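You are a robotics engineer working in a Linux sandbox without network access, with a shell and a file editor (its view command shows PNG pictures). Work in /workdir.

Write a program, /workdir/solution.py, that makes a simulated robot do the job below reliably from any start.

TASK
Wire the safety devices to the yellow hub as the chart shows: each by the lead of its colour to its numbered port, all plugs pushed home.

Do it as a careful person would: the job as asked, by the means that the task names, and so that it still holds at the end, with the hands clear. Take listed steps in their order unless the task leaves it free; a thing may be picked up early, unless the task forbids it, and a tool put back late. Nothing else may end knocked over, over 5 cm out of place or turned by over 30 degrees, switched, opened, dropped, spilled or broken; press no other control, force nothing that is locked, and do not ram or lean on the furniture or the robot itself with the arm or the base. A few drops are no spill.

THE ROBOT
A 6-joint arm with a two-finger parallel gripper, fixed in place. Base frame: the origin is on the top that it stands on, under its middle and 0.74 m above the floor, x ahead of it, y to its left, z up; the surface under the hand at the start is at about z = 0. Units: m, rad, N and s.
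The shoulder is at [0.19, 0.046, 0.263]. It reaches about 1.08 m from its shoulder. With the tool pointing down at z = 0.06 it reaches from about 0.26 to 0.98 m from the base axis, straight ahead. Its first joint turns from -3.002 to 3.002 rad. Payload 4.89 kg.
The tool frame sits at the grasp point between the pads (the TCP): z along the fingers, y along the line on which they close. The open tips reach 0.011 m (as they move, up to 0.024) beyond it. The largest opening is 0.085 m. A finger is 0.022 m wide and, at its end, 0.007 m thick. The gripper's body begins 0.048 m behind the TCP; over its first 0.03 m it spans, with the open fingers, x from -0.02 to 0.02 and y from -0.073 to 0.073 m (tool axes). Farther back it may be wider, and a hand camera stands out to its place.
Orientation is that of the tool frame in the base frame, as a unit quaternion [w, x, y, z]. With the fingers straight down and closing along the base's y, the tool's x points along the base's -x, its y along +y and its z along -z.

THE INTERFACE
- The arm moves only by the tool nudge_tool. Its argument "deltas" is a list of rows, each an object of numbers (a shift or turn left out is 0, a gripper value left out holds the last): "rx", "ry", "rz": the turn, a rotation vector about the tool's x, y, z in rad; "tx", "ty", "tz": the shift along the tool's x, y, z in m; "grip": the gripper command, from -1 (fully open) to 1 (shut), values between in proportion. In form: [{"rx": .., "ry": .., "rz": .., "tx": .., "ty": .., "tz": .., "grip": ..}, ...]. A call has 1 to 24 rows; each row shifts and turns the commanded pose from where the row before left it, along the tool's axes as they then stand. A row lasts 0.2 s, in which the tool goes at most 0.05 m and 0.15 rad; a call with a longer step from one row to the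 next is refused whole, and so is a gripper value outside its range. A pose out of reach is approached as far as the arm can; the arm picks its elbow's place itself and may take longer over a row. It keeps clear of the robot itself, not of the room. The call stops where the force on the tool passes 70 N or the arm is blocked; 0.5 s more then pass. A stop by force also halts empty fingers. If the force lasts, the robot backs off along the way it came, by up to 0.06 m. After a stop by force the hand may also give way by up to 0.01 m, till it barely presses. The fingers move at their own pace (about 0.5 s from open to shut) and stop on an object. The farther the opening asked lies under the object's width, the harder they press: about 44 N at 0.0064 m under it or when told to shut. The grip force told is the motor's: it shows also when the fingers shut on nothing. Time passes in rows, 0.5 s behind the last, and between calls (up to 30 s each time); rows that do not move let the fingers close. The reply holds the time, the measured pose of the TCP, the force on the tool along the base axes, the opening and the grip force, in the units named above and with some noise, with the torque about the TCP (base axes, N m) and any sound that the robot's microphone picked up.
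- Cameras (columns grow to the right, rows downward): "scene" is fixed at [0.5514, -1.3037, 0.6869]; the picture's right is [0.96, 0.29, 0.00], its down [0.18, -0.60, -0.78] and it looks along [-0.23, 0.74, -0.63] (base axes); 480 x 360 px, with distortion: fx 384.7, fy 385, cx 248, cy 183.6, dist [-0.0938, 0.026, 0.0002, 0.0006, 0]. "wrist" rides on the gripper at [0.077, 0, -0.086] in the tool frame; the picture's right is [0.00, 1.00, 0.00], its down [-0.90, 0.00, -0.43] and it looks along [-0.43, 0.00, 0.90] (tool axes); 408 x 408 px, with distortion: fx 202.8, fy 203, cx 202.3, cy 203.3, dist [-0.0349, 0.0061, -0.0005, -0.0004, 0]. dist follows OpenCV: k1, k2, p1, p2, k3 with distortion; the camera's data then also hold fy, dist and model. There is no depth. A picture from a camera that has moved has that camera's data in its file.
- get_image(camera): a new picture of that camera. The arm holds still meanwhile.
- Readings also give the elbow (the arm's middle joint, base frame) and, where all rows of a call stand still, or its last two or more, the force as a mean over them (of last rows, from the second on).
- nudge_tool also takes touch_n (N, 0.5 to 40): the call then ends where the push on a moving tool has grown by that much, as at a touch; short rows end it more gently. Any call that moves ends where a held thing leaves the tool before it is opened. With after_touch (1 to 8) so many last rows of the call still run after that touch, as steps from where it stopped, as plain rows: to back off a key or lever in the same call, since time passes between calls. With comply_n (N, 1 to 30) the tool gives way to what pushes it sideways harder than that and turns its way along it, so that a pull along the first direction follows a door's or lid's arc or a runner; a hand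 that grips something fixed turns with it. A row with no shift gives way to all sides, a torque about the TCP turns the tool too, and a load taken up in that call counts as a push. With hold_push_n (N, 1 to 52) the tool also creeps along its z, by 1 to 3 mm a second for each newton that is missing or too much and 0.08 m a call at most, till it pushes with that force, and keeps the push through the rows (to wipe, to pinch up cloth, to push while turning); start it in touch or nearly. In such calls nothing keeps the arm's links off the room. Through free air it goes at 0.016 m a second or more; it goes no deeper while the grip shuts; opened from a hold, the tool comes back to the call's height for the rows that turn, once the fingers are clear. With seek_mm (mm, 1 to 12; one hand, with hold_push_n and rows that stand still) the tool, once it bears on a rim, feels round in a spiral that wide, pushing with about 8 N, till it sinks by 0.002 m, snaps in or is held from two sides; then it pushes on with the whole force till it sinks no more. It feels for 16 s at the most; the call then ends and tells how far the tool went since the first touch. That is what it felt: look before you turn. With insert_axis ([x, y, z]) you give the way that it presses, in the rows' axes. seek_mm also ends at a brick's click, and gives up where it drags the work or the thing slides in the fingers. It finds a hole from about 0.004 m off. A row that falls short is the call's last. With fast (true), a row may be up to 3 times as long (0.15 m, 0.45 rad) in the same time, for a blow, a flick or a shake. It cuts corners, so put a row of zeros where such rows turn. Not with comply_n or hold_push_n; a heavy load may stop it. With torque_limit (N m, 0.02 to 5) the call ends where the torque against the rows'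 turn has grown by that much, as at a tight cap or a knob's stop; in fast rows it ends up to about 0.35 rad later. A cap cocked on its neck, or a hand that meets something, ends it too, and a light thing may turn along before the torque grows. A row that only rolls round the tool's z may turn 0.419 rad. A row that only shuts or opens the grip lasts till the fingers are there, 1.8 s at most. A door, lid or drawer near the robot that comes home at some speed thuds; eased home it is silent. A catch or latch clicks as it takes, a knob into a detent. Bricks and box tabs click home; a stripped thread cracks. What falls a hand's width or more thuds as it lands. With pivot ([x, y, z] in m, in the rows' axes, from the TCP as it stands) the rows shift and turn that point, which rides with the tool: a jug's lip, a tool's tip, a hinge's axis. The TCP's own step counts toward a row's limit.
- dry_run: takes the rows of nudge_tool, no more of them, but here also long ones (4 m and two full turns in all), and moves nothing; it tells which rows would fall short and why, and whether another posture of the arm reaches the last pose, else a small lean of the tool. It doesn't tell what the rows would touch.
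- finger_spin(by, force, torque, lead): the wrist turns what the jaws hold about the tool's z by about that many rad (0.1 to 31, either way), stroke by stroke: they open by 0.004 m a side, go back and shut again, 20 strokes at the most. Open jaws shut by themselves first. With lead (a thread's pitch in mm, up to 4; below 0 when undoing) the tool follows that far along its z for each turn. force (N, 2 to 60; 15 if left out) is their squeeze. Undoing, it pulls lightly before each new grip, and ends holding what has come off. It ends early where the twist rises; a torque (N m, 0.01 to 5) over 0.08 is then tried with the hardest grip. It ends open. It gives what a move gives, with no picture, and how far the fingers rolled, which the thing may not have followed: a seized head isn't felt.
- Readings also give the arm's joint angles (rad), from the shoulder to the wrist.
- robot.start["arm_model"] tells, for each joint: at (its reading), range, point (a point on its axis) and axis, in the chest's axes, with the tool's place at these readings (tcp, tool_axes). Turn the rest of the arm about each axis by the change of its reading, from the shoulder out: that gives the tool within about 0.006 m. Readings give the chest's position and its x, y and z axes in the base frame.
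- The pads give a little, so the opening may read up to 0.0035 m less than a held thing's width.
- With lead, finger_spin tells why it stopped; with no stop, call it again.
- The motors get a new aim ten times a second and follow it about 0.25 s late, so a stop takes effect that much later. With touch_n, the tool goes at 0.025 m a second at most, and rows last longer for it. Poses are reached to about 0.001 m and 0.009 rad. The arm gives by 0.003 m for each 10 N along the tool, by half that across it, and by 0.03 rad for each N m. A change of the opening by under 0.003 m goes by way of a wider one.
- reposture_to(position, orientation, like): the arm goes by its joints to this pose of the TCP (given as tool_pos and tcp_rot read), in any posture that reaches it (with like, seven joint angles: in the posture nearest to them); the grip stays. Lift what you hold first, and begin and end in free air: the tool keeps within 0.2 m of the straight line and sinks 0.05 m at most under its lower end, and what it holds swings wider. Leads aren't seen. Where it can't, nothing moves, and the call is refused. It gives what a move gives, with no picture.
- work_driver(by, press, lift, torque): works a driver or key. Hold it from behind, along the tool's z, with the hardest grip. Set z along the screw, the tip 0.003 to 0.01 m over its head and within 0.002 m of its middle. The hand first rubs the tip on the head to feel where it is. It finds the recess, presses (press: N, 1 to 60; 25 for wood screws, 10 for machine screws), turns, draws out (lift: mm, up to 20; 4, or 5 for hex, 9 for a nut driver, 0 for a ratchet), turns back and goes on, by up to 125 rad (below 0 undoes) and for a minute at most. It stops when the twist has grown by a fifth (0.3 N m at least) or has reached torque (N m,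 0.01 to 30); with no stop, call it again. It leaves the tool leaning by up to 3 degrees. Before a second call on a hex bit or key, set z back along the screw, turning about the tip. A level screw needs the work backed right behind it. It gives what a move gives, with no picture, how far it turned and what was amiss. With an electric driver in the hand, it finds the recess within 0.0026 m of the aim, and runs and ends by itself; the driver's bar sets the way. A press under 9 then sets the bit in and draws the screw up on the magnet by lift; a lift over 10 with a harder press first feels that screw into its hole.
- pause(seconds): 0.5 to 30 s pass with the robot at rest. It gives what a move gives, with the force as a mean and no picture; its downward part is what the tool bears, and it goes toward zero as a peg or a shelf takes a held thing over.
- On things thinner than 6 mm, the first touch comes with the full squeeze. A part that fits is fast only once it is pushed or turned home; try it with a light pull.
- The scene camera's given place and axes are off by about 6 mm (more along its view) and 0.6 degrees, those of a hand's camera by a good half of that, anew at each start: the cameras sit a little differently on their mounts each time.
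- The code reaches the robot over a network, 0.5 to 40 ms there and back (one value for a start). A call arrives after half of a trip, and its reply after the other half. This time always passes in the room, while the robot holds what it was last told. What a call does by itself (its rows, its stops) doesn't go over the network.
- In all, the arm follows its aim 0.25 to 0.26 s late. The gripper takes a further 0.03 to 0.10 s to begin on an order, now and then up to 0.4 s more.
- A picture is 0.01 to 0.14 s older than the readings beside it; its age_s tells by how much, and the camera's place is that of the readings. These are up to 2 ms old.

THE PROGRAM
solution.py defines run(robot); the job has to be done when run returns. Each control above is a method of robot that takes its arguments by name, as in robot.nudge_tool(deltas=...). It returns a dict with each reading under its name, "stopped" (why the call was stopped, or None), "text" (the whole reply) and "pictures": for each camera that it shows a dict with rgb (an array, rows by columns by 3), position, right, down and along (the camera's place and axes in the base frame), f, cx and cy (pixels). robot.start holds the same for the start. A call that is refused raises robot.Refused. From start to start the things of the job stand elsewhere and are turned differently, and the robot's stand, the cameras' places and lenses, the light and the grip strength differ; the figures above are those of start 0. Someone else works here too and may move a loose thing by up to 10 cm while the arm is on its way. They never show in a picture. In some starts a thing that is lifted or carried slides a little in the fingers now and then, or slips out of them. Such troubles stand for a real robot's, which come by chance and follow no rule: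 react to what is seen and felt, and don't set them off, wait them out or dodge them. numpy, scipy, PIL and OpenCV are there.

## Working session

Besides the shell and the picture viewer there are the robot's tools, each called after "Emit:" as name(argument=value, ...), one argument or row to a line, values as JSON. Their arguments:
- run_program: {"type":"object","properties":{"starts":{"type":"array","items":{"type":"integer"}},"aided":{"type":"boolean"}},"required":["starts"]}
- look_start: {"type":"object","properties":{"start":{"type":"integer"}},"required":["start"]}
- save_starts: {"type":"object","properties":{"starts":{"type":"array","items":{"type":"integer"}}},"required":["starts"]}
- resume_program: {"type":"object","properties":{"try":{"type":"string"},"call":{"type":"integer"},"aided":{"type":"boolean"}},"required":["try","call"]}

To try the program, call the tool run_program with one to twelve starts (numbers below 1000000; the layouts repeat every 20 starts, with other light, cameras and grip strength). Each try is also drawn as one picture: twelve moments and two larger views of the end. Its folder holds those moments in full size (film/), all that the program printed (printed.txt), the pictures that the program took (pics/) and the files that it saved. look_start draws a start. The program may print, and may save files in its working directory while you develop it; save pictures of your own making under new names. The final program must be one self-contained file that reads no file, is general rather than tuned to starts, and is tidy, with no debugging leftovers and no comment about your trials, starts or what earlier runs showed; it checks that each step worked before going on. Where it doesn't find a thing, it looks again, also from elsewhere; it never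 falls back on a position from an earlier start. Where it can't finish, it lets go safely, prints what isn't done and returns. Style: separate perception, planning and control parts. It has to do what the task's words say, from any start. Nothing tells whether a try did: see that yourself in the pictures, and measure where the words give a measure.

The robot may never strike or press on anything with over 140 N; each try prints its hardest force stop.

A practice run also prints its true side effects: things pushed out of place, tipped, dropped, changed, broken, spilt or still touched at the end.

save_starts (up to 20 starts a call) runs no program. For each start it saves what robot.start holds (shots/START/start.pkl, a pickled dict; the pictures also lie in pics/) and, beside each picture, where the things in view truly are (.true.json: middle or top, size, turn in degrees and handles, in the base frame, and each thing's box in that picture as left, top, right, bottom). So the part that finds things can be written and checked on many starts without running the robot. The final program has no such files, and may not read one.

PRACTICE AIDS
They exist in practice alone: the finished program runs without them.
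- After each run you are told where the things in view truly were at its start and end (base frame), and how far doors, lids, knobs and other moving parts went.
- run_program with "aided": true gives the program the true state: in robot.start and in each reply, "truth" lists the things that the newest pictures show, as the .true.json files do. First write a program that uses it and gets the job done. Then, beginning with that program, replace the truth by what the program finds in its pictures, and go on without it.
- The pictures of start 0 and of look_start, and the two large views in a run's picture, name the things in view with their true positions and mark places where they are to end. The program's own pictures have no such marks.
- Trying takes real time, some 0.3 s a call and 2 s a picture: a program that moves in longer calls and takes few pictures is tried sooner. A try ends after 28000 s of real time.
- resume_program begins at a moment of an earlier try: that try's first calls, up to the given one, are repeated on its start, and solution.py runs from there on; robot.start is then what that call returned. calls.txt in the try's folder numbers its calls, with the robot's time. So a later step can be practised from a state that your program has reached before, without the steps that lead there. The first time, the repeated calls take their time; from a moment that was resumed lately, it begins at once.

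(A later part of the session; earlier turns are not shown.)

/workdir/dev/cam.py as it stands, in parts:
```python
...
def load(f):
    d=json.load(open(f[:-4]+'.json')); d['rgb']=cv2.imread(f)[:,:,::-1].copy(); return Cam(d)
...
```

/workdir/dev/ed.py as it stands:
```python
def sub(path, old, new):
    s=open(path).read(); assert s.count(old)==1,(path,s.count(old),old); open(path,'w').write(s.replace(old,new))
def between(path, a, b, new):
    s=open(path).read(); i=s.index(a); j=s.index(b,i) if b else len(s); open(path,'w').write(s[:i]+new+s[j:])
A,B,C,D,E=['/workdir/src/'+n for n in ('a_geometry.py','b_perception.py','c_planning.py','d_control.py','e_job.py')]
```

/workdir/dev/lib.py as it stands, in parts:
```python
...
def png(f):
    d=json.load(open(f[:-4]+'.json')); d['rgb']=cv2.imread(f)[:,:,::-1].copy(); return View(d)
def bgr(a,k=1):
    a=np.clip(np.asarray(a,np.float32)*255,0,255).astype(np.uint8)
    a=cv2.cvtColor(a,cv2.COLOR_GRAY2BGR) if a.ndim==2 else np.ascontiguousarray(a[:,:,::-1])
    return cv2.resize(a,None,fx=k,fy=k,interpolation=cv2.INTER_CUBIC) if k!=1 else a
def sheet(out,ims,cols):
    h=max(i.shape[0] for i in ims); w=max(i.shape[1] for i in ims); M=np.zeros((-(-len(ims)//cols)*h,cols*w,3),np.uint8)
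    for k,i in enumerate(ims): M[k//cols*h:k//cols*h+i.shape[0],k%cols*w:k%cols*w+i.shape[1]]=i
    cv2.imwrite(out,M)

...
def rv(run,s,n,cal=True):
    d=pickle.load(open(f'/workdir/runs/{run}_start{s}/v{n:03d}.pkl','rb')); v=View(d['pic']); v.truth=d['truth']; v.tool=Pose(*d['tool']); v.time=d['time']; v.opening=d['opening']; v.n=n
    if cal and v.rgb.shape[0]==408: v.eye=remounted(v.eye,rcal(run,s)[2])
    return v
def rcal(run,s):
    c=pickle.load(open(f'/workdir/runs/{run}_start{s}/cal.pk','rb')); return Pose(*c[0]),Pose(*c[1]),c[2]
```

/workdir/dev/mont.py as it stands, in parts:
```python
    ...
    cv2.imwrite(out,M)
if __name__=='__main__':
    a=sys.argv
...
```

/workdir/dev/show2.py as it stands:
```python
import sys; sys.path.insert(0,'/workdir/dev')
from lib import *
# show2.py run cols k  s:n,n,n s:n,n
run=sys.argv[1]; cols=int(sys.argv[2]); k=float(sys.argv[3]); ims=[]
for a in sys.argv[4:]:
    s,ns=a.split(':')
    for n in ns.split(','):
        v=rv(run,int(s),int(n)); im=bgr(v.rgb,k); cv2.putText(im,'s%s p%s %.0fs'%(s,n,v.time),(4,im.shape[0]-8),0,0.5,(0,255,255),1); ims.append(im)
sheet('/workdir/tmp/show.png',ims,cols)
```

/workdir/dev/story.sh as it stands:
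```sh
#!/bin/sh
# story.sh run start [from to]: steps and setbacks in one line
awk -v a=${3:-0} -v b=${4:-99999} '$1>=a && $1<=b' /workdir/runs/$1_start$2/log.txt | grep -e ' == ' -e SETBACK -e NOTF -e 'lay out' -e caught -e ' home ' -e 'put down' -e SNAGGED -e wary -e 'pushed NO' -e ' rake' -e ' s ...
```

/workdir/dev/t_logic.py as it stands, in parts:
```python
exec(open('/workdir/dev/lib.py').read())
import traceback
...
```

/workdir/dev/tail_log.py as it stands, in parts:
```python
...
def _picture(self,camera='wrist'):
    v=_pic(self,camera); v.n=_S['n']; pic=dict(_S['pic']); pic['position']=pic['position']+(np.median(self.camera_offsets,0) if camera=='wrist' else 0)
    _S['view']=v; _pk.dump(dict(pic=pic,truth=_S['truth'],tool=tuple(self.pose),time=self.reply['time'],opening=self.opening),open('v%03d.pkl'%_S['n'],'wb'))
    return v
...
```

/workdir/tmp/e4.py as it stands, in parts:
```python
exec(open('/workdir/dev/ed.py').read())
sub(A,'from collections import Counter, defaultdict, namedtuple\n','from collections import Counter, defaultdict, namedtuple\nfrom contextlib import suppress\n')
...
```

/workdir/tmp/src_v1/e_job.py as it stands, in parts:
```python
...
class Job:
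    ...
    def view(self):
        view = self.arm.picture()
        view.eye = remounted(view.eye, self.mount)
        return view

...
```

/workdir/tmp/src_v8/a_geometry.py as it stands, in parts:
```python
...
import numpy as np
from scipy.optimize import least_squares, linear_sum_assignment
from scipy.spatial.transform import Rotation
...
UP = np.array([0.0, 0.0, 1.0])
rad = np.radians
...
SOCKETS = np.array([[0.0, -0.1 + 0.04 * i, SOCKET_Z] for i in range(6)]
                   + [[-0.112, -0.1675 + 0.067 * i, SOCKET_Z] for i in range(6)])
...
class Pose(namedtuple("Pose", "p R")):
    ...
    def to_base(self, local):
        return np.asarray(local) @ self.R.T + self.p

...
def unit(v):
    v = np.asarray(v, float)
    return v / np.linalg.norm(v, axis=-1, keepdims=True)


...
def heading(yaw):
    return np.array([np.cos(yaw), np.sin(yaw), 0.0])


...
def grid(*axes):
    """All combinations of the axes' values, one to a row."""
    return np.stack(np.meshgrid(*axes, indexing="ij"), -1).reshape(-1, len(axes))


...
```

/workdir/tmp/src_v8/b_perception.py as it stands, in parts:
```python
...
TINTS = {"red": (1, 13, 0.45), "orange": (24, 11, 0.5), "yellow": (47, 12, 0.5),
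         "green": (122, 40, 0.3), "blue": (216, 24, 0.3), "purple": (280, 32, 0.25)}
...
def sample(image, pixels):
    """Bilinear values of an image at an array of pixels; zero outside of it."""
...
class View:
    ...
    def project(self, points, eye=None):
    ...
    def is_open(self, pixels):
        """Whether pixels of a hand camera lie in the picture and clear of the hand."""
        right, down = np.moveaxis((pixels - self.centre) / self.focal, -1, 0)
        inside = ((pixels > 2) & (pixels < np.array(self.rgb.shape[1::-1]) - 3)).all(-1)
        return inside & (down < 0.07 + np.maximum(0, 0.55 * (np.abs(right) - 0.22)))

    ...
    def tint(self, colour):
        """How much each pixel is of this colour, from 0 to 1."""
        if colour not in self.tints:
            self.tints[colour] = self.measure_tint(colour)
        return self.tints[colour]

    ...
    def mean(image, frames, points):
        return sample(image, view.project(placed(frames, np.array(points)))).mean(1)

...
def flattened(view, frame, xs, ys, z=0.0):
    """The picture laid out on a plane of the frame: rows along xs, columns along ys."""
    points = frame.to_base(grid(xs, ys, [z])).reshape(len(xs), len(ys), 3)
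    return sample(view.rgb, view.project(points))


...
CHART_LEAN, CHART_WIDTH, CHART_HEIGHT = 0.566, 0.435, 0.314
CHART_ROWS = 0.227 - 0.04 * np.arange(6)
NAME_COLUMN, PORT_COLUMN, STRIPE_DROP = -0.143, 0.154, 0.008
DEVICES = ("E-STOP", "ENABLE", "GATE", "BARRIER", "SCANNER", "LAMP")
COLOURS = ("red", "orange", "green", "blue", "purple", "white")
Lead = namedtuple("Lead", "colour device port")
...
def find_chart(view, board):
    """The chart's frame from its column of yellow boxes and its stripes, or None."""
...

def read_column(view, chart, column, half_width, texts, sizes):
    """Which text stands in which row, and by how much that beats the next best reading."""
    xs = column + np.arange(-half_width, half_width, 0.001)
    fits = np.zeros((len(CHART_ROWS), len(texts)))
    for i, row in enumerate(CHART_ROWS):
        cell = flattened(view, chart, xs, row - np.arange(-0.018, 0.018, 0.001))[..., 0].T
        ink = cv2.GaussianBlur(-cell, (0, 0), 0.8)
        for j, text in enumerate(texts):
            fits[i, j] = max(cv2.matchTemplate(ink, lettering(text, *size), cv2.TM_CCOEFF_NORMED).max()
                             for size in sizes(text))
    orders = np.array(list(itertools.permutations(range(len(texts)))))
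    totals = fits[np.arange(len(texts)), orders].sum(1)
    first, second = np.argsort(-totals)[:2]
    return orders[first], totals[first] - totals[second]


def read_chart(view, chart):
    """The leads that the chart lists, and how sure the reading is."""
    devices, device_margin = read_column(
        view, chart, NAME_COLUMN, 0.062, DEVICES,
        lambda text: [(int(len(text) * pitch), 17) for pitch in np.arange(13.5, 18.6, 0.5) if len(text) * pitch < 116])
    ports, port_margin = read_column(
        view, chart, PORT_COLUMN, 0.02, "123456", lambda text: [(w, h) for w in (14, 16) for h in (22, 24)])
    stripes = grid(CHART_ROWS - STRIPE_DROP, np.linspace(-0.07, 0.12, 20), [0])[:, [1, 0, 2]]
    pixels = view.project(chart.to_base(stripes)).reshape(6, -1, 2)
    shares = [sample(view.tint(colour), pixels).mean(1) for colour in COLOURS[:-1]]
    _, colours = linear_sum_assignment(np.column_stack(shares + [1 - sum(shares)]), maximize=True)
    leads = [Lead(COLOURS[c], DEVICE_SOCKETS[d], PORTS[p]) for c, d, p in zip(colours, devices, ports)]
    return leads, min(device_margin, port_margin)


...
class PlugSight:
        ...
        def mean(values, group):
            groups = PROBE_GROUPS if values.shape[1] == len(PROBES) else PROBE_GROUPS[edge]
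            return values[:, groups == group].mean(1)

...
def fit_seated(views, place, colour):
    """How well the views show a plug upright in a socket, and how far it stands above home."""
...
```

View /workdir/tmp/show.png

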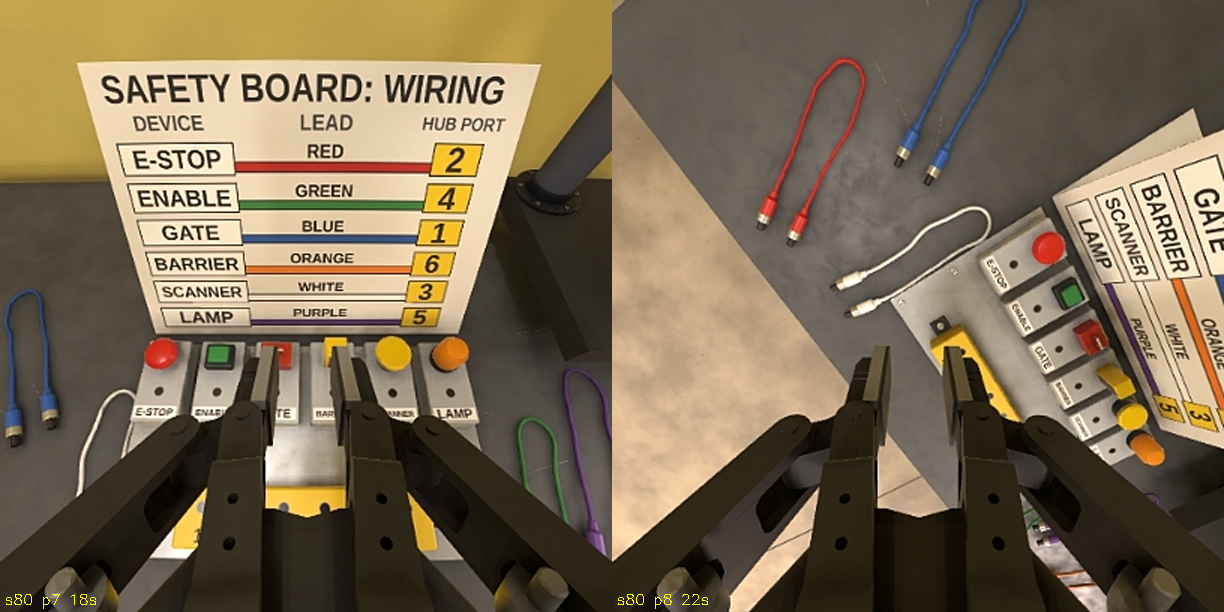

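```bash
cd /workdir; cat > dev/t_chart.py <<'EOF'
exec(open('/workdir/dev/lib.py').read())
import re
log=lambda *a:None
def charts():
    for f in sorted(glob.glob('/workdir/runs/0*_start*/log.txt')):
        m=re.search(r' p(\d+) chart ',open(f).read())
        d=f.split('/')[-2]; run,s=d.split('_start')
        if m and os.path.exists(f[:-7]+'cal.pk') and os.path.exists(f[:-7]+'v%03d.pkl'%int(m[1])):
            yield d,rv(run,int(s),int(m[1])),rcal(run,int(s))
if __name__=='__main__':
    ims=[]
    for d,v,(b,c,_) in charts():
        stripes = grid(CHART_ROWS - STRIPE_DROP, np.linspace(-0.07, 0.12, 20), [0])[:, [1, 0, 2]]
        px=v.project(c.to_base(stripes)).reshape(6,-1,2)
        sh=np.array([sample(v.tint(k),px).mean(1) for k in ('red','green','blue','orange','white','purple')])
        hsv=sample(v.hsv,px[5]).mean(0)
        if np.diag(sh)[[0,1,2,3,5]].min()<0.85:
            print(d,np.diag(sh).round(2),hsv.round(2),sample(v.hsv,px[4]).mean(0).round(2))
            im=bgr(flattened(v,c,np.arange(-0.22,0.22,0.001),np.arange(0.26,-0.01,-0.001)).transpose(1,0,2))
            for r in CHART_ROWS: cv2.line(im,(140,int((0.26-r+STRIPE_DROP)*1000)),(170,int((0.26-r+STRIPE_DROP)*1000)),(255,255,0),1)
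            cv2.putText(im,d,(2,12),0,0.5,(0,0,255),1); ims.append(im)
    sheet('/workdir/tmp/show.png',ims[-9:],3)
EOF
python3 dev/t_chart.py
```

```text
010_start0 [1.   1.   1.   1.   0.88 0.12] [232.55   0.17   0.46] [42.39  0.17  0.79]
010_start1 [1.   1.   1.   1.   1.   0.19] [290.8    0.2    0.57] [44.68  0.14  0.95]
010_start3 [1.   1.   1.   1.   1.   0.39] [271.19   0.22   0.35] [57.65  0.11  0.74]
010_start7 [1.   1.   1.   1.   0.99 0.38] [251.21   0.2    0.36] [66.2   0.07  0.66]
011_start0 [1.   1.   1.   1.   0.99 0.11] [258.23   0.17   0.46] [42.46  0.16  0.79]
011_start10 [1.   1.   1.   1.   1.   0.06] [234.24   0.12   0.56] [47.17  0.12  0.79]
011_start14 [1.   1.   1.   1.   1.   0.09] [269.69   0.14   0.47] [36.58  0.11  0.64]
011_start18 [1.   1.   1.   1.   1.   0.04] [203.86   0.14   0.56] [39.64  0.17  0.75]
011_start2 [1.   1.   1.   1.   0.92 0.39] [280.2    0.2    0.48] [51.37  0.08  0.86]
011_start4 [1.   1.   1.   1.   1.   0.03] [243.68   0.09   0.44] [76.3   0.08  0.61]
011_start5 [1.   1.   1.   1.   1.   0.53] [270.07   0.24   0.45] [89.98  0.05  0.75]
011_start6 [1.   1.   1.   1.   1.   0.41] [295.67   0.23   0.52] [50.42  0.09  0.97]
013_start1 [1.   1.   1.   1.   1.   0.15] [276.97   0.19   0.59] [44.88  0.14  0.94]
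013_start11 [1.   1.   1.   1.   1.   0.04] [258.01   0.09   0.55] [63.31  0.1   0.78]
013_start12 [1.   1.   1.   1.   1.   0.01] [147.97   0.15   0.33] [44.43  0.18  0.62]
013_start13 [1.   1.   1.   1.   1.   0.05] [237.45   0.09   0.57] [82.98  0.1   0.83]
013_start15 [1.   1.   1.   1.   1.   0.15] [294.38   0.16   0.57] [49.89  0.11  0.91]
013_start16 [1.   1.   1.   1.   1.   0.66] [279.54   0.29   0.32] [69.5   0.08  0.75]
013_start17 [1.   1.   1.   1.   1.   0.04] [229.44   0.2    0.49] [42.28  0.21  0.79]
013_start19 [1.   1.   1.   1.   1.   0.21] [276.52   0.18   0.38] [47.19  0.14  0.65]
013_start3 [1.   1.   1.   1.   0.96 0.25] [273.92   0.16   0.4 ] [57.71  0.12  0.7 ]
013_start7 [1.   1.   1.   1.   0.99 0.29] [272.42   0.17   0.4 ] [66.23  0.07  0.66]
013_start9 [1.   1.   1.   1.   1.   0.17] [278.56   0.25   0.44] [41.96  0.19  0.9 ]
014_start0 [1.   1.   1.   1.   0.86 0.11] [236.85   0.18   0.42] [42.54  0.16  0.81]
014_start1 [1.  1.  1.  1.  1.  0.1] [266.8    0.18   0.62] [44.41  0.14  0.92]
014_start16 [1.   1.   1.   1.   1.   0.58] [282.3    0.26   0.33] [68.39  0.08  0.75]
014_start17 [1.   1.   1.   1.   1.   0.04] [190.57   0.2    0.5 ] [42.06  0.21  0.78]
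014_start19 [1.   1.   1.   1.   1.   0.19] [251.76   0.18   0.39] [46.66  0.14  0.66]
014_start2 [1.   1.   1.   1.   0.98 0.57] [292.4    0.24   0.47] [52.39  0.07  0.91]
014_start4 [1.   1.   1.   1.   1.   0.02] [210.58   0.08   0.46] [75.15  0.08  0.6 ]
014_start5 [1.   1.   1.   1.   1.   0.54] [267.39   0.26   0.4 ] [90.86  0.05  0.79]
014_start6 [1.   1.   1.   1.   1.   0.39] [296.91   0.22   0.53] [49.55  0.09  0.96]
014_start7 [1.   1.   1.   1.   0.99 0.38] [273.46   0.2    0.37] [66.16  0.07  0.67]
014_start9 [1.   1.   1.   1.   1.   0.16] [284.17   0.25   0.45] [41.65  0.19  0.89]
025_start22 [1.   1.   1.   1.   0.97 0.  ] [151.19   0.21   0.63] [40.63  0.23  0.89]
025_start23 [1.   1.   1.   1.   1.   0.02] [229.76   0.12   0.6 ] [41.78  0.14  0.79]
025_start24 [1.   1.   1.   1.   1.   0.12] [259.17   0.16   0.51] [43.48  0.15  0.79]
025_start25 [1. 1. 1. 1. 1. 0.] [77.78  0.18  0.61] [40.18  0.24  0.76]
025_start27 [1.   1.   1.   1.   1.   0.61] [250.5    0.31   0.31] [151.6    0.08   0.68]
025_start30 [1.   1.   1.   1.   1.   0.07] [231.04   0.1    0.49] [123.52   0.06   0.62]
025_start31 [1.   1.   1.   1.   1.   0.73] [265.6    0.32   0.35] [95.67  0.05  0.76]
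025_start32 [1.   1.   1.   1.   0.97 0.13] [262.85   0.16   0.36] [44.85  0.12  0.81]
025_start33 [1.   1.   1.   1.   1.   0.18] [272.42   0.14   0.51] [81.31  0.05  0.71]
025_start34 [1.   1.   1.   1.   1.   0.19] [285.04   0.17   0.35] [46.78  0.12  0.61]
025_start35 [1.   1.   1.   1.   1.   0.22] [279.23   0.19   0.4 ] [53.1   0.14  0.75]
025_start38 [1.   1.   1.   1.   1.   0.59] [263.04   0.27   0.41] [109.74   0.04   0.75]
027_start40 [1.   1.   1.   1.   1.   0.05] [270.81   0.12   0.47] [90.14  0.04  0.74]
027_start41 [1.   1.   1.   1.   1.   0.14] [265.18   0.2    0.44] [41.6   0.17  0.84]
027_start43 [1.   1.   1.   1.   1.   0.36] [279.52   0.23   0.41] [49.46  0.06  0.73]
027_start45 [1.   1.   1.   1.   0.99 0.16] [300.72   0.17   0.39] [50.12  0.14  0.71]
027_start46 [1.   1.   1.   1.   1.   0.66] [273.19   0.3    0.44] [93.75  0.03  0.82]
027_start47 [1.   1.   1.   1.   1.   0.29] [293.87   0.2    0.33] [51.85  0.11  0.69]
027_start48 [1.   1.   1.   1.   1.   0.43] [305.8    0.25   0.38] [38.33  0.14  0.78]
027_start49 [1.   1.   1.   1.   1.   0.02] [225.7    0.13   0.45] [50.14  0.15  0.67]
027_start56 [1.   1.   1.   1.   1.   0.16] [266.57   0.17   0.46] [41.04  0.14  0.75]
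027_start57 [1.   1.   1.   1.   1.   0.11] [279.71   0.14   0.51] [47.17  0.12  0.8 ]
027_start59 [1.   1.   1.   1.   1.   0.07] [204.94   0.18   0.49] [42.05  0.2   0.73]
032_start62 [1.  1.  1.  1.  1.  0.4] [275.56   0.22   0.38] [66.06  0.08  0.78]
032_start63 [1.   1.   1.   1.   1.   0.15] [261.98   0.15   0.54] [71.31  0.06  0.8 ]
032_start64 [1.   1.   1.   1.   0.98 0.01] [200.86   0.2    0.48] [35.65  0.23  0.69]
032_start65 [1.   1.   1.   1.   1.   0.33] [267.23   0.17   0.5 ] [74.07  0.08  0.77]
032_start69 [1.   1.   1.   1.   1.   0.35] [291.25   0.22   0.32] [54.39  0.13  0.66]
032_start70 [1.   1.   1.   1.   1.   0.01] [186.77   0.12   0.52] [43.64  0.16  0.73]
032_start71 [1.   1.   1.   1.   1.   0.69] [302.49   0.33   0.35] [38.58  0.14  0.87]
032_start72 [1.   1.   1.   1.   0.94 0.1 ] [242.8    0.12   0.34] [74.69  0.07  0.72]
032_start73 [1.   1.   1.   1.   1.   0.24] [279.71   0.18   0.46] [65.54  0.08  0.79]
032_start74 [1.   1.   1.   1.   1.   0.13] [274.25   0.16   0.48] [47.66  0.11  0.72]
032_start75 [1.   1.   1.   1.   1.   0.01] [212.76   0.14   0.57] [44.98  0.17  0.8 ]
032_start78 [1.   1.   1.   1.   1.   0.48] [281.95   0.24   0.38] [62.21  0.08  0.75]
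035_start80 [1.   1.   1.   1.   0.88 0.  ] [227.28   0.37   0.37] [40.47  0.26  0.9 ]
035_start81 [1.   1.   1.   1.   1.   0.27] [262.22   0.18   0.44] [101.18   0.06   0.71]
035_start83 [1.   1.   1.   1.   1.   0.17] [285.87   0.16   0.53] [55.28  0.09  0.88]
035_start86 [1.   1.   1.   1.   1.   0.55] [288.87   0.26   0.33] [57.5   0.1   0.72]
035_start87 [1.   1.   1.   1.   1.   0.09] [250.34   0.14   0.41] [58.57  0.11  0.73]
035_start88 [1.   1.   1.   1.   1.   0.29] [272.48   0.19   0.44] [84.35  0.05  0.7 ]
035_start89 [1.   1.   1.   1.   1.   0.74] [281.49   0.31   0.43] [71.64  0.08  0.97]
035_start94 [1.   1.   1.   1.   1.   0.09] [252.31   0.13   0.5 ] [54.49  0.09  0.69]
035_start96 [1.   1.   1.   1.   1.   0.31] [290.83   0.21   0.45] [46.7   0.12  0.87]
035_start97 [1.   1.   1.   1.   1.   0.59] [291.82   0.27   0.37] [53.99  0.1   0.86]
035_start98 [1.   1.   1.   1.   1.   0.06] [295.62   0.12   0.47] [41.68  0.08  0.64]
035_start99 [1.   1.   1.   1.   1.   0.21] [265.91   0.18   0.39] [48.61  0.14  0.69]
```

View /workdir/tmp/show.png

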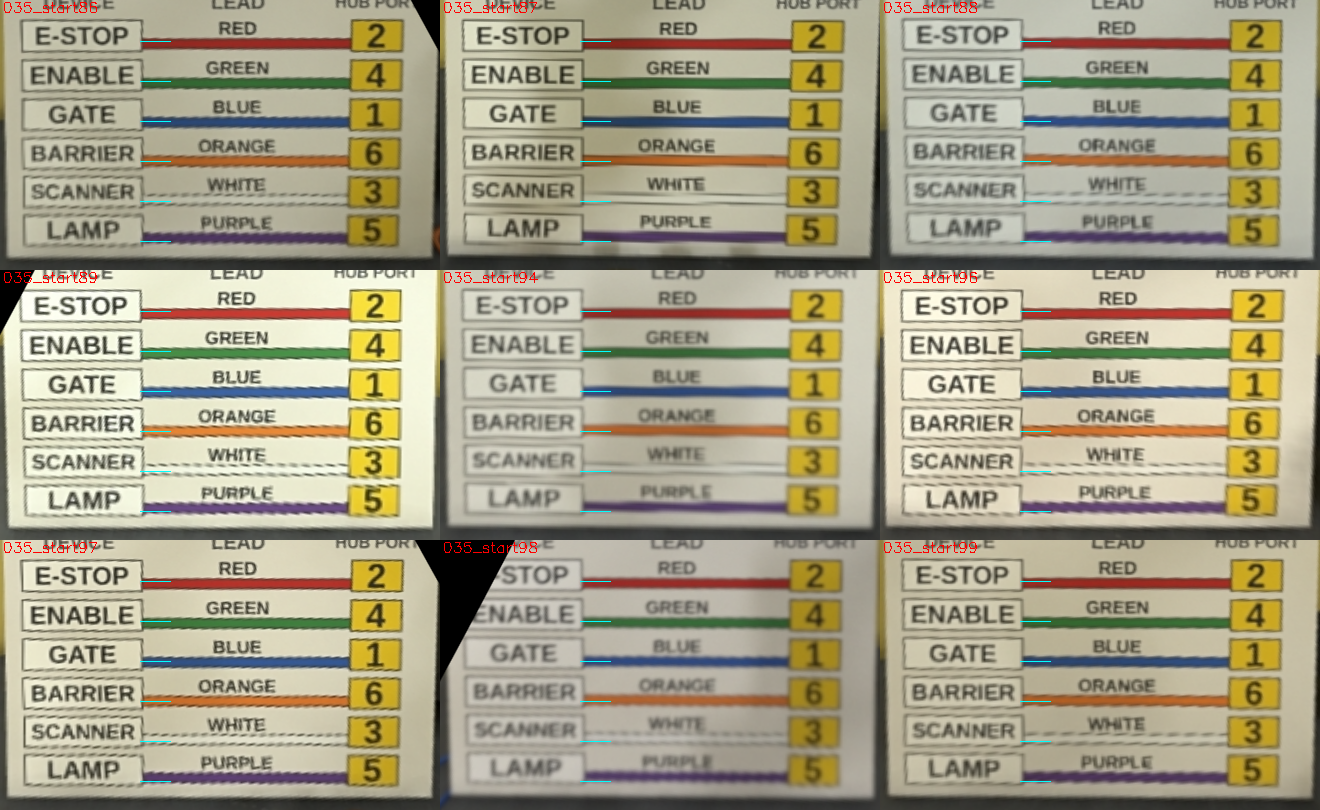

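```bash
cd /workdir; cat > tmp/e5.py <<'EOF'
exec(open('/workdir/dev/ed.py').read())
sub(B,'CHART_ROWS = 0.227 - 0.04 * np.arange(6)','CHART_ROWS = 0.2245 - 0.039 * np.arange(6)')
sub(B,'''def read_column(''','''def best_match(fits):
    """The column that goes with each row of the fits, and by how much that beats the next best match."""
    orders = np.array(list(itertools.permutations(range(len(fits)))))
    totals = fits[np.arange(len(fits)), orders].sum(1)
    first, second = np.argsort(-totals)[:2]
    return orders[first], totals[first] - totals[second]


def read_column(''')
sub(B,'''    """Which text stands in which row, and by how much that beats the next best reading."""''','''    """Which text stands in which row, and how sure that is."""''')
between(B,'''    orders = np.array(list(itertools.permutations(range(len(texts)))))''','''def read_chart(''','''    return best_match(fits)


def read_stripes(view, chart):
    """Which colour each row's stripe has, and how sure that is. The white one has none of the others."""
    drops = STRIPE_DROP + np.linspace(-0.005, 0.005, 11)
    points = grid(np.subtract.outer(CHART_ROWS, drops).ravel(), np.linspace(-0.07, 0.12, 20), [0])[:, [1, 0, 2]]
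    pixels = view.project(chart.to_base(points)).reshape(len(CHART_ROWS), len(drops), -1, 2)
    shares = [sample(view.tint(colour), pixels).mean(2).max(1) for colour in COLOURS[:-1]]
    colours, margin = best_match(np.column_stack(shares + [1 - np.max(shares, 0)]))
    return colours, 0.1 * margin


''')
between(B,'''    stripes = grid(CHART_ROWS - STRIPE_DROP, np.linspace''','''    leads = [Lead(''','''    colours, colour_margin = read_stripes(view, chart)
''')
sub(B,'min(device_margin, port_margin)','min(device_margin, port_margin, colour_margin)')
sub(A,'from scipy.optimize import least_squares, linear_sum_assignment','from scipy.optimize import least_squares')
EOF
python3 tmp/e5.py; grep -n linear_sum src/*; cat > dev/t_chart2.py <<'EOF'
exec(open('/workdir/dev/t_chart.py').read().split("if __name__")[0])
from multiprocessing import Pool
C=list(charts())
def one(i):
    d,v,(b,c0,_)=C[i]
    c=find_chart(v,b)
    if c is None: return d,None
    leads,m=read_chart(v,c)
    dm=read_column(v, c, NAME_COLUMN, 0.062, DEVICES, lambda text: [(int(len(text) * pitch), 17) for pitch in np.arange(13.5, 18.6, 0.5) if len(text) * pitch < 116])[1]
    pm=read_column(v, c, PORT_COLUMN, 0.02, "123456", lambda text: [(w, h) for w in (14, 16) for h in (22, 24)])[1]
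    ok=[tuple(l) for l in leads]==[('red', 6, 1), ('green', 7, 3), ('blue', 8, 0), ('orange', 9, 5), ('white', 10, 2), ('purple', 11, 4)]
    return d,ok,dm,pm,read_stripes(v,c)[1],*(b.R.T@(c.p-c0.p))[:2]
R=Pool(4).map(one,range(len(C)))
print(len(R),[r for r in R if not r[1]])
a=np.array([r[2:] for r in R if r[1]]); print(np.percentile(a,[0,5,25,50,100],axis=0))
EOF
OMP_NUM_THREADS=1 python3 dev/t_chart2.py; nproc
```

```text
83 []
[[ 0.2389  0.0946  0.129  -0.0018 -0.0019]
 [ 0.3602  0.1087  0.1579 -0.0015 -0.0014]
 [ 0.4366  0.1477  0.1818 -0.0011 -0.001 ]
 [ 0.4616  0.1651  0.1932 -0.0008 -0.0007]
 [ 0.5277  0.2206  0.2     0.0008  0.    ]]
2
```

Emit:
save_starts(
  starts=[1000,1001,1002,1003,1004,1005,1006,1007,1008,1009,1010,1011,1012,1013,1014,1015,1016,1017,1018,1019],
)

```text
shots/1000: start.pkl, pics/000_scene.true.json, pics/000_wrist.true.json
shots/1001: start.pkl, pics/000_scene.true.json, pics/000_wrist.true.json
shots/1002: start.pkl, pics/000_scene.true.json, pics/000_wrist.true.json
shots/1003: start.pkl, pics/000_scene.true.json, pics/000_wrist.true.json
shots/1004: start.pkl, pics/000_scene.true.json, pics/000_wrist.true.json
shots/1005: start.pkl, pics/000_scene.true.json, pics/000_wrist.true.json
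shots/1006: start.pkl, pics/000_scene.true.json, pics/000_wrist.true.json
shots/1007: start.pkl, pics/000_scene.true.json, pics/000_wrist.true.json
shots/1008: start.pkl, pics/000_scene.true.json, pics/000_wrist.true.json
shots/1009: start.pkl, pics/000_scene.true.json, pics/000_wrist.true.json
shots/1010: start.pkl, pics/000_scene.true.json, pics/000_wrist.true.json
shots/1011: start.pkl, pics/000_scene.true.json, pics/000_wrist.true.json
shots/1012: start.pkl, pics/000_scene.true.json, pics/000_wrist.true.json
shots/1013: start.pkl, pics/000_scene.true.json, pics/000_wrist.true.json
shots/1014: start.pkl, pics/000_scene.true.json, pics/000_wrist.true.json
shots/1015: start.pkl, pics/000_scene.true.json, pics/000_wrist.true.json
shots/1016: start.pkl, pics/000_scene.true.json, pics/000_wrist.true.json
shots/1017: start.pkl, pics/000_scene.true.json, pics/000_wrist.true.json
shots/1018: start.pkl, pics/000_scene.true.json, pics/000_wrist.true.json
shots/1019: start.pkl, pics/000_scene.true.json, pics/000_wrist.true.json
```

```bash
cd /workdir; for s in 80 81 83 86 87 88 89 94 96 97 98 99; do echo "s$s: $(sh dev/story.sh 035 $s | tr ';' '\n' | grep -v -E '^[0-9]+p[0-9]+ [a-z]+ \[[0-9]*\]$' | tr '\n' ';')"; done; grep -c 'free wide' runs/035*/log.txt | tr '\n' ' '; grep -c 'free failed' runs/035*/log.txt | cut -d: -f2 | tr '\n' ' '
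```

```text
s80: 204p33 caught 2;810p103 rake;823p103 slid [-0.6 0.1 0.1] [0.5 0.2 0.8];825p104 still -0.004999999999999977 0.695243;825p104 blocked;958p121 home 3 1.5 -0.4;973p121 home 2 1.5 -0.2;;
s81: 449p65 rake;847p112 wary 4;909p117 home 0 1.5 -0.2;;
s83: 59p18 put;266p50 fingers met something over plug;321p59 wary 6;428p69 NO;;
s86: 136p28 put;;
s87: 53p18 rake;68p18 put;87p23 rake;147p26 NO;149p27 sweep;179p27 NO;181p28 sweep;211p28 NO;213p28 notin;215p28 wary 6;226p28 put;533p71 rake;544p71 slid [22.7 0.5 4. ] [-0.4 -0.2 -0.4];544p71 blocked;567p76 rake;579p76 slid [10. 0.1 0.7] [-0.1 -0.2 -0.4];579p76 blocked;662p90 put;683p95 rake;696p95 slid [-0.5 0. 0.4] [ 0.7 0.2 -0.9];697p95 blocked;722p100 rake;734p100 slid [-0.5 1.6 1.3] [-0.8 -0.4 -0.2];735p100 blocked;783p111 put;1046p143 slid [ 0.2 -0. -1.8] [0. 0.1 2. ];1047p144 still -0.021999999999999992 0.77550;1047p144 blocked;1084p149 slid [-0.8 -0.6 -0.4] [ 0. -0.3 -0.;1086p150 still -0.00799999999999998 0.751466;1086p150 blocked;1130p157 turned;1141p157 put;1428p192 home 4 1.5 -0.2;;
s88: 139p28 put;374p60 NO;442p65 slid [-0.9 -0.4 -1. ] [-0.3 -0.7 0.5];443p66 still 2.7755575615628914e-17 0.749674;;
s89: 681p98 turned;692p98 put;;
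s94: 138p28 put;380p60 NO;457p67 put;553p81 NO;758p101 put;;
s96: 795p110 wary 6;799p110 caught 2;803p110 caught 1;807p110 caught 1;813p110 caught 1;826p110 caught 3;831p110 caught 1;837p110 caught 2;841p110 caught 1;846p110 caught 1;852p110 caught 1;865p110 caught 3;871p110 caught 1;872p110 SNAGGED lead is caught i;906p113 lay out again;924p113 caught 3;1121p127 home 0 3.5 -2.9;;
s97: 241p46 wary 6;274p48 NO;363p56 NO;651p88 slid [-0.7 -1.3 0.6] [ 0.2 -0.4 0.2];653p89 still -0.023999999999999994 0.7491189;653p89 blocked;685p94 rake;;
s98: 131p28 put;351p60 NO;708p101 plug did not come up with fingers;739p106 moved;814p117 NO;888p123 rake;900p123 slid [ 1.4 -0.1 0.1] [-0.1 0. -0.6];901p124 still 0.006000000000000033 0.1870661;901p124 blocked;1016p141 home 4 2.5 -0.5;1063p144 home 11 1.5 -0.1;1095p144 home 8 1.5 -0.1;;
s99: 139p28 NO;141p30 sweep;156p30 NO;421p62 NO;451p64 sweep;480p64 NO;487p64 seated plug was not gripped 0.0002;579p80 wary 6;886p117 plug did not come up with fingers;1097p140 wary 6;;
runs/035_start80/log.txt:0 runs/035_start81/log.txt:0 runs/035_start83/log.txt:0 runs/035_start86/log.txt:0 runs/035_start87/log.txt:0 runs/035_start88/log.txt:0 runs/035_start89/log.txt:0 runs/035_start94/log.txt:0 runs/035_start96/log.txt:1 runs/035_start97/log.txt:1 runs/035_start98/log.txt:0 runs/035_start99/log.txt:0 0 0 0 0 0 0 0 0 0 0 0 0 
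```

```bash
cd /workdir; cat > dev/t_hues.py <<'EOF'
exec(open('/workdir/dev/lib.py').read())
import re,collections
# body colours of the seated plugs in the last check of each run
H=collections.defaultdict(list)
for f in sorted(glob.glob('/workdir/runs/0[23]*_start*/log.txt')):
    d=f.split('/')[-2]; run,s=d.split('_start'); T=open(f).read()
    M=re.findall(r' p(\d+) seat (\w+) (\d+) True ([\d.]+)',T)
    if not M or 'chart' not in T: continue
    n=int(M[-1][0]); b=rcal(run,int(s))[0]; V=[rv(run,int(s),k) for k in (n-2,n-1,n)]
    for p,c,so,q in M:
        if int(p)!=n or float(q)<0.78: continue
        P=b.to_base(SOCKETS[int(so)])+np.array([0.015,0.02,0.025])[:,None]*UP
        px=np.array([sample(v.rgb,v.project(P+0.007*unit((v.eye.p-P[0])*[1,1,0]))) for v in V]).reshape(-1,3)
        h=cv2.cvtColor(np.median(px,0)[None,None].astype(np.float32),cv2.COLOR_RGB2HSV)[0,0]
        if c=='red': h[0]=(h[0]+180)%360-180
        H[c].append(h)
for c,a in H.items():
    a=np.array(a); print(c,len(a),TINTS.get(c),*[np.percentile(a[:,k],[0,5,50,95,100]).round(2) for k in range(3)])
import json
H=collections.defaultdict(list)
for f in glob.glob('/workdir/shots/*/pics/000_wrist.png'):
    v=png(f); T=json.load(open(f[:-4]+'.true.json'))
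    T=T if isinstance(T,list) else T.get('things',T)
    for t in T:
        if t['name'].endswith(' plug'):
            P=np.array(t['centre'])-0.004*heading(rad(t['yaw']-90)); px=v.project(P)
            if not v.is_open(px): continue
            c=t['name'].split()[0]; x,y=np.round(px).astype(int); patch=v.hsv[max(y-3,0):y+4,max(x-3,0):x+4].reshape(-1,3)
            h=patch[np.argmax(patch[:,1]*patch[:,2] if c!='white' else patch[:,2])].copy()
            if c=='red': h[0]=(h[0]+180)%360-180
            H[c].append(h)
for c,a in H.items():
    a=np.array(a); print(c,len(a),TINTS.get(c),*[np.percentile(a[:,k],[0,5,50,95,100]).round(2) for k in range(3)])
EOF
python3 dev/t_hues.py; grep -h ' board ' runs/0[23]*/log.txt | awk '{print $NF}' | sort -n | head -5 | tr '\n' ' '
```

```text
orange 85 (24, 11, 0.5) [23.8  24.57 26.49 28.82 29.54] [0.72 0.82 0.92 0.96 0.97] [0.42 0.55 0.63 0.76 0.8 ]
red 91 (1, 13, 0.45) [ 2.03  3.64  7.15 11.22 12.17] [0.64 0.73 0.82 0.91 0.91] [0.37 0.41 0.53 0.63 0.71]
blue 91 (216, 24, 0.3) [199.38 205.7  216.25 219.09 222.79] [0.4  0.48 0.58 0.65 0.69] [0.22 0.3  0.38 0.46 0.54]
green 87 (122, 40, 0.3) [ 90.7   94.41 104.26 117.98 123.89] [0.5  0.5  0.59 0.68 0.71] [0.25 0.28 0.34 0.4  0.42]
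white 81 None [ 34.06  37.9   46.12  80.22 101.19] [0.04 0.08 0.19 0.27 0.33] [0.53 0.55 0.66 0.79 0.82]
purple 60 (280, 32, 0.25) [267.45 273.96 289.37 317.83 332.32] [0.33 0.36 0.41 0.47 0.49] [0.22 0.26 0.3  0.38 0.41]
green 51 (122, 40, 0.3) [109.69 111.51 117.39 125.96 130.  ] [0.37 0.39 0.43 0.52 0.55] [0.27 0.35 0.55 0.65 0.71]
orange 25 (24, 11, 0.5) [22.11 22.81 24.53 27.24 27.59] [0.66 0.68 0.74 0.85 0.87] [0.47 0.52 0.84 1.   1.  ]
white 27 None [  0.    40.83  56.25 120.92 141.43] [0.   0.01 0.06 0.12 0.14] [0.82 0.84 0.98 1.   1.  ]
red 9 (1, 13, 0.45) [2.65 2.79 3.4  5.81 6.77] [0.62 0.62 0.66 0.77 0.78] [0.56 0.57 0.65 0.76 0.78]
blue 20 (216, 24, 0.3) [217.33 217.84 218.76 219.76 220.77] [0.47 0.48 0.55 0.63 0.63] [0.46 0.47 0.65 0.84 0.85]
purple 1 (280, 32, 0.25) [271.25 271.25 271.25 271.25 271.25] [0.32 0.32 0.32 0.32 0.32] [0.58 0.58 0.58 0.58 0.58]
0.9666666666666667 0.9666666666666667 0.9666666666666667 0.9666666666666667 0.9666666666666667 
```

```bash
cd /workdir; cat > dev/t_seat2.py <<'EOF'
exec(open('/workdir/dev/lib.py').read())
import re,collections
from multiprocessing import Pool
NEW={"red": (4, 12, 0.45), "orange": (25.5, 10, 0.5), "yellow": (47, 12, 0.5),"green": (112, 40, 0.3), "blue": (214, 24, 0.3), "purple": (290, 42, 0.22)}
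OLD=dict(TINTS)
G={'red':(6,1),'green':(7,3),'blue':(8,0),'orange':(9,5),'white':(10,2),'purple':(11,4)}
def one(f):
    d=f.split('/')[-2]; run,s=d.split('_start'); T=open(f).read()
    M=re.findall(r' p(\d+) seat (\w+) (\d+) True ([\d.]+)',T)
    if not M or 'chart' not in T or d in('025_start23','027_start49','035_start80'): return []
    n=int(M[-1][0]); b=rcal(run,int(s))[0]; out=[]
    if sum(int(m[0])==n for m in M)!=12: return []
    for tag,tt in (('old',OLD),('new',NEW)):
        TINTS.update(tt); V=[rv(run,int(s),k) for k in (n-2,n-1,n)]
        for c in G:
            if c=='white': continue
            for so in G[c]: out.append((tag,c,so>5,'own',*fit_seated(V,b.to_base(SOCKETS[so]),c)))
        for c,o in (('red','orange'),('orange','red'),('purple','red'),('purple','blue'),('blue','purple')):
            for so in G[o]: out.append((tag,c,so>5,o,*fit_seated(V,b.to_base(SOCKETS[so]),c)))
    return out
R=collections.defaultdict(list)
for o in Pool(2).map(one,sorted(glob.glob('/workdir/runs/0[23]*_start*/log.txt'))):
    for r in o: R[r[1],r[3],r[2] if r[3]=='own' else 0,r[0]].append(r[4:])
for k in sorted(R):
    a=np.array(R[k]); print(k,len(a),np.percentile(a[:,0],[0,10,50,100]).round(2),'h %.1f sd %.1f max %.1f'%(a[:,1].mean()*1e3,a[:,1].std()*1e3,a[:,1].max()*1e3) if k[1]=='own' else '')
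EOF
time OMP_NUM_THREADS=1 python3 dev/t_seat2.py
```

```text
('blue', 'own', False, 'new') 44 [0.68 0.83 0.88 0.92] h 0.2 sd 0.7 max 1.5
('blue', 'own', False, 'old') 44 [0.68 0.83 0.88 0.92] h 0.1 sd 0.7 max 1.5
('blue', 'own', True, 'new') 44 [0.71 0.8  0.86 0.91] h 0.4 sd 0.6 max 3.0
('blue', 'own', True, 'old') 44 [0.71 0.8  0.86 0.91] h 0.4 sd 0.7 max 3.5
('blue', 'purple', 0, 'new') 88 [0.3  0.32 0.33 0.34] 
('blue', 'purple', 0, 'old') 88 [0.3  0.32 0.33 0.34] 
('green', 'own', False, 'new') 44 [0.82 0.84 0.87 0.9 ] h -0.2 sd 0.7 max 1.0
('green', 'own', False, 'old') 44 [0.77 0.8  0.85 0.9 ] h 0.2 sd 0.7 max 1.5
('green', 'own', True, 'new') 44 [0.71 0.78 0.85 0.89] h 0.0 sd 0.5 max 1.0
('green', 'own', True, 'old') 44 [0.7  0.77 0.85 0.89] h 0.0 sd 0.5 max 1.0
('orange', 'own', False, 'new') 44 [0.78 0.84 0.88 0.91] h -0.4 sd 0.6 max 1.5
('orange', 'own', False, 'old') 44 [0.78 0.84 0.88 0.91] h -0.4 sd 0.6 max 1.5
('orange', 'own', True, 'new') 44 [0.55 0.77 0.88 0.92] h 0.0 sd 0.6 max 1.5
('orange', 'own', True, 'old') 44 [0.55 0.77 0.88 0.92] h 0.0 sd 0.7 max 1.5
('orange', 'red', 0, 'new') 88 [0.32 0.33 0.45 0.68] 
('orange', 'red', 0, 'old') 88 [0.32 0.33 0.48 0.76] 
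('purple', 'blue', 0, 'new') 88 [0.31 0.33 0.34 0.41] 
('purple', 'blue', 0, 'old') 88 [0.31 0.33 0.34 0.39] 
('purple', 'own', False, 'new') 44 [0.73 0.78 0.83 0.87] h 0.2 sd 0.6 max 2.0
('purple', 'own', False, 'old') 44 [0.52 0.61 0.76 0.86] h 0.4 sd 0.5 max 2.0
('purple', 'own', True, 'new') 44 [0.75 0.8  0.87 0.91] h 0.4 sd 0.4 max 1.5
('purple', 'own', True, 'old') 44 [0.71 0.76 0.86 0.91] h 0.4 sd 0.4 max 1.5
('purple', 'red', 0, 'new') 88 [0.33 0.33 0.35 0.5 ] 
('purple', 'red', 0, 'old') 88 [0.33 0.33 0.35 0.47] 
('red', 'orange', 0, 'new') 88 [0.3  0.32 0.33 0.41] 
('red', 'orange', 0, 'old') 88 [0.3  0.32 0.33 0.41] 
('red', 'own', False, 'new') 44 [0.8  0.85 0.89 0.93] h -0.0 sd 0.5 max 1.5
('red', 'own', False, 'old') 44 [0.75 0.8  0.86 0.91] h 0.1 sd 0.5 max 1.5
('red', 'own', True, 'new') 44 [0.78 0.83 0.87 0.9 ] h -0.1 sd 0.5 max 1.0
('red', 'own', True, 'old') 44 [0.78 0.83 0.87 0.9 ] h -0.1 sd 0.5 max 1.0
real	0m25.582s
user	0m39.555s
sys	0m5.982s
```

```bash
cd /workdir; python3 - <<'EOF'
exec(open('/workdir/dev/ed.py').read())
between(B,'TINTS = {','\n\n\ndef ramp','''TINTS = {"red": (4, 12, 0.45), "orange": (26, 9, 0.5), "yellow": (47, 12, 0.5),
         "green": (112, 40, 0.3), "blue": (214, 24, 0.3), "purple": (290, 42, 0.22)}''')
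EOF
sed -n 5,12p src/b_perception.py; OMP_NUM_THREADS=1 python3 dev/t_chart2.py; ls dev; sh dev/brief.sh 035 96 780 1150 150 | grep -v -e 'changed by' -e ' seat .*True 0.[6-9].* -\?[01]\.[05]$' -e ' ease' -e ' firm'
```

```text
# Hue (degrees), its tolerance and the least saturation of each colour.
TINTS = {"red": (4, 12, 0.45), "orange": (26, 9, 0.5), "yellow": (47, 12, 0.5),
         "green": (112, 40, 0.3), "blue": (214, 24, 0.3), "purple": (290, 42, 0.22)}


def ramp(x, low, high):
    return np.clip((x - float(low)) / float(high - low), 0, 1)
83 []
[[ 0.2389  0.0946  0.1306 -0.0018 -0.0019]
 [ 0.3602  0.1087  0.1856 -0.0015 -0.0014]
 [ 0.4366  0.1477  0.1977 -0.0011 -0.001 ]
 [ 0.4616  0.1651  0.1996 -0.0008 -0.0007]
 [ 0.5277  0.2206  0.2     0.0008  0.    ]]
__pycache__
arm.py
base.py
brief.sh
build.sh
cal009.pkl
callat.sh
cam.py
crop.py
ed.py
fake.py
final.sh
held_data.py
kin.py
layouts.pkl
lib.py
mont.py
pops.py
res.sh
show.py
show2.py
stats.py
story.sh
survey_tail.py
t_chart.py
t_chart2.py
t_grasp.py
t_held.py
t_held2.py
t_hues.py
t_logic.py
t_picks.py
t_plugs.py
t_seat.py
t_seat2.py
t_seatz.py
tail_exit.py
tail_log.py
tail_resume.py
tail_survey.py
trouble.sh
xshow.py
 780.9 p109 see red | -44 -193 15 y17 s0 q0.91 
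 788.3 p110 hov red | -44 -193 14 y18 s0 q0.91 last 0.91
 793.1 p110 grasp 0.6 s85 r7 m5.0 w29 off [-0.2 -0.2 -0.4] [0.2 1.1 0.5]
 795.8 p110 wary 6
 799.2 p110 caught 2 [ 0.6 2.6 -2.2] [0.0, 0.04, -0.01]
 803.2 p110 caught 1 [ 1.6 2.1 -0.6] [0.02, -0.04, -0.01]
 807.7 p110 caught 1 [1.4 2.7 0. ] [0.0, 0.0, -0.01]
 813.6 p110 caught 1 [-2.3 1.9 -0.5] [0.02, -0.01, 0.04]
 826.5 p110 caught 3 [-1.8 1. -6.4] [-0.05, 0.09, 0.0]
 831.9 p110 caught 1 [ 0.7 3.1 -0.7] [0.01, 0.03, -0.03]
 837.4 p110 caught 2 [ 1.6 1.9 -2.8] [0.0, 0.03, 0.04]
 841.6 p110 caught 1 [ 2. 3.5 -0.9] [0.01, -0.08, -0.06]
 846.3 p110 caught 1 [ 1.8 3.2 -0.4] [0.03, -0.03, -0.01]
 852.4 p110 caught 1 [-2.5 2.9 -0.4] [0.03, 0.0, -0.05]
 865.9 p110 caught 3 [-2.1 0.3 -4.5] [-0.07, 0.07, 0.01]
 871.2 p110 caught 1 [ 0.2 3.3 -1.2] [0.0, -0.02, -0.05]
 872.4 p110 SNAGGED the lead is caught in another 
 906.9 p113 seat blue 0 True 0.89 3.5
 906.9 p113 lay out again
 924.2 p113 caught 3 [ 1.2 1.9 -2.4] [0.02, -0.01, -0.06]
 928.9 p113 free wide
 957.4 p113 around 6 [-0.1 -0.9 0.5] [0.1 0.4 0.7]
 960.4 p113 * heard: pop [1.0, 0.3, 0.4]
 999.0 p114 pushed OK [ -2.1 -0.3 -11.8] 0.0143 
1001.3 p114 * [0.1, 5.3, 19.3]
1035.2 p117 seat blue 0 True 0.9 3.5
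1035.2 p117 == red [6]
1046.8 p119 see red | 12 -223 6 y5 s0 q0.91 
1053.1 p121 see red | 12 -223 7 y5 s-0 q0.90 
1061.8 p122 hov red | 13 -223 7 y5 s-0 q0.89 last 0.89
1066.7 p122 touched [-0.0002 0.0011 0.0018] [ 0.3 -0.3 -0.3]
1067.7 p122 grasp 1.2 s85 r-0 m5.0 w19 off [0.1 1.1 2.6] [-0.2 -0.7 0.4]
1083.6 p124 pushed OK [ 0.4 -0.4 -13.5] 0.0141 
1102.9 p127 seat blue 0 True 0.87 3.5
1116.3 p127 around 0 [ 0.1 0.5 -0.3] [-0.2 0.5 0.3]
1121.8 p127 home 0 3.5 -2.9
1137.7 p130 seat white 10 True 0.86 -2.0
```

```bash
cd /workdir; python3 dev/show2.py 035 3 1 96:106,110,112,114,119,130
```

```text
(no output)
```

View /workdir/tmp/show.png

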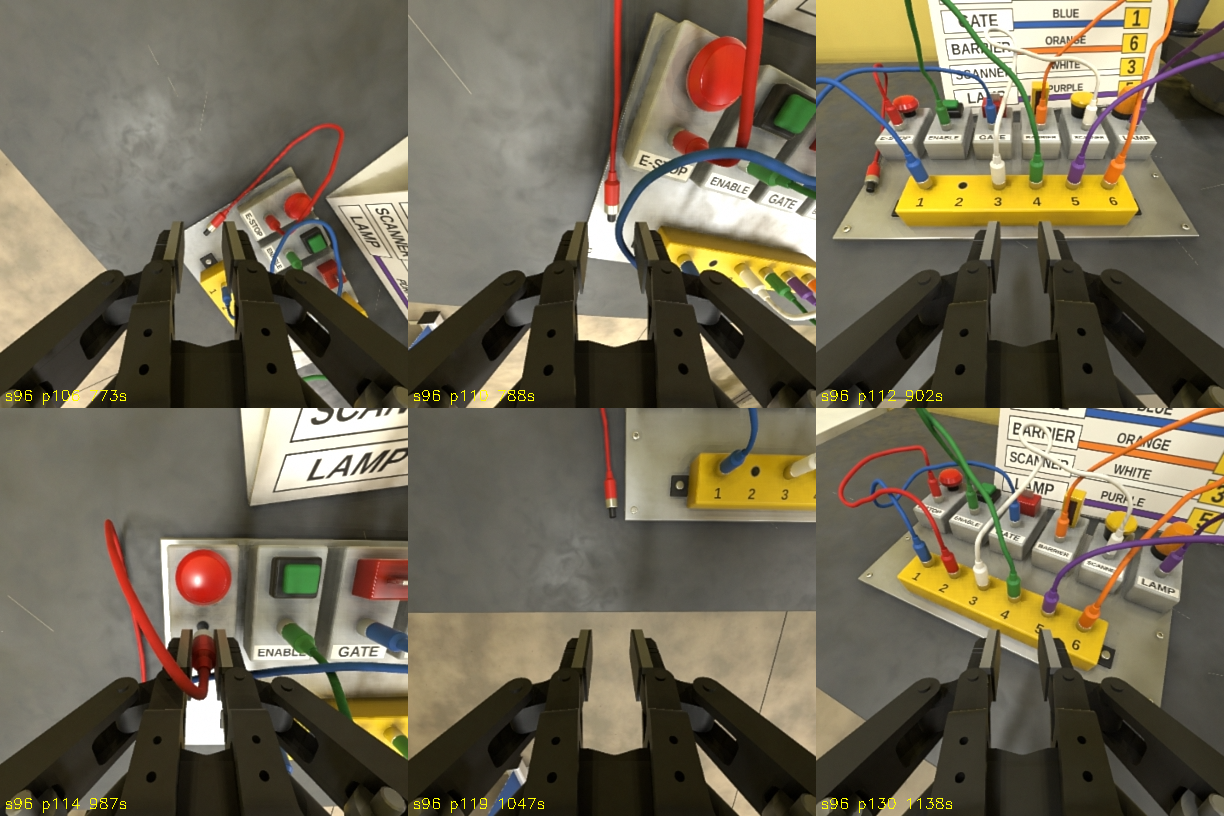

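```bash
cd /workdir; sh dev/story.sh 035 87 500 1200; python3 dev/show2.py 035 4 0.8 87:18,71,76,90,95,100,111,143,149,157,116,195
```

```text
505p66 orange [9];533p71 rake;544p71 slid [22.7 0.5 4. ] [-0.4 -0.2 -0.4];544p71 blocked;546p71 orange [9];567p76 rake;579p76 slid [10. 0.1 0.7] [-0.1 -0.2 -0.4];579p76 blocked;581p76 orange [9];626p83 purple [11];662p90 put;683p95 rake;696p95 slid [-0.5 0. 0.4] [ 0.7 0.2 -0.9];697p95 blocked;698p95 purple [11];722p100 rake;734p100 slid [-0.5 1.6 1.3] [-0.8 -0.4 -0.2];735p100 blocked;737p100 purple [11];783p111 put;832p118 red [];923p128 blue [];1007p138 green [];1046p143 slid [ 0.2 -0. -1.8] [0. 0.1 2. ];1047p144 still -0.021999999999999992 0.77550;1047p144 blocked;1049p144 green [];1084p149 slid [-0.8 -0.6 -0.4] [ 0. -0.3 -0.;1086p150 still -0.00799999999999998 0.751466;1086p150 blocked;1088p150 green [];1130p157 turned;1141p157 put;
```

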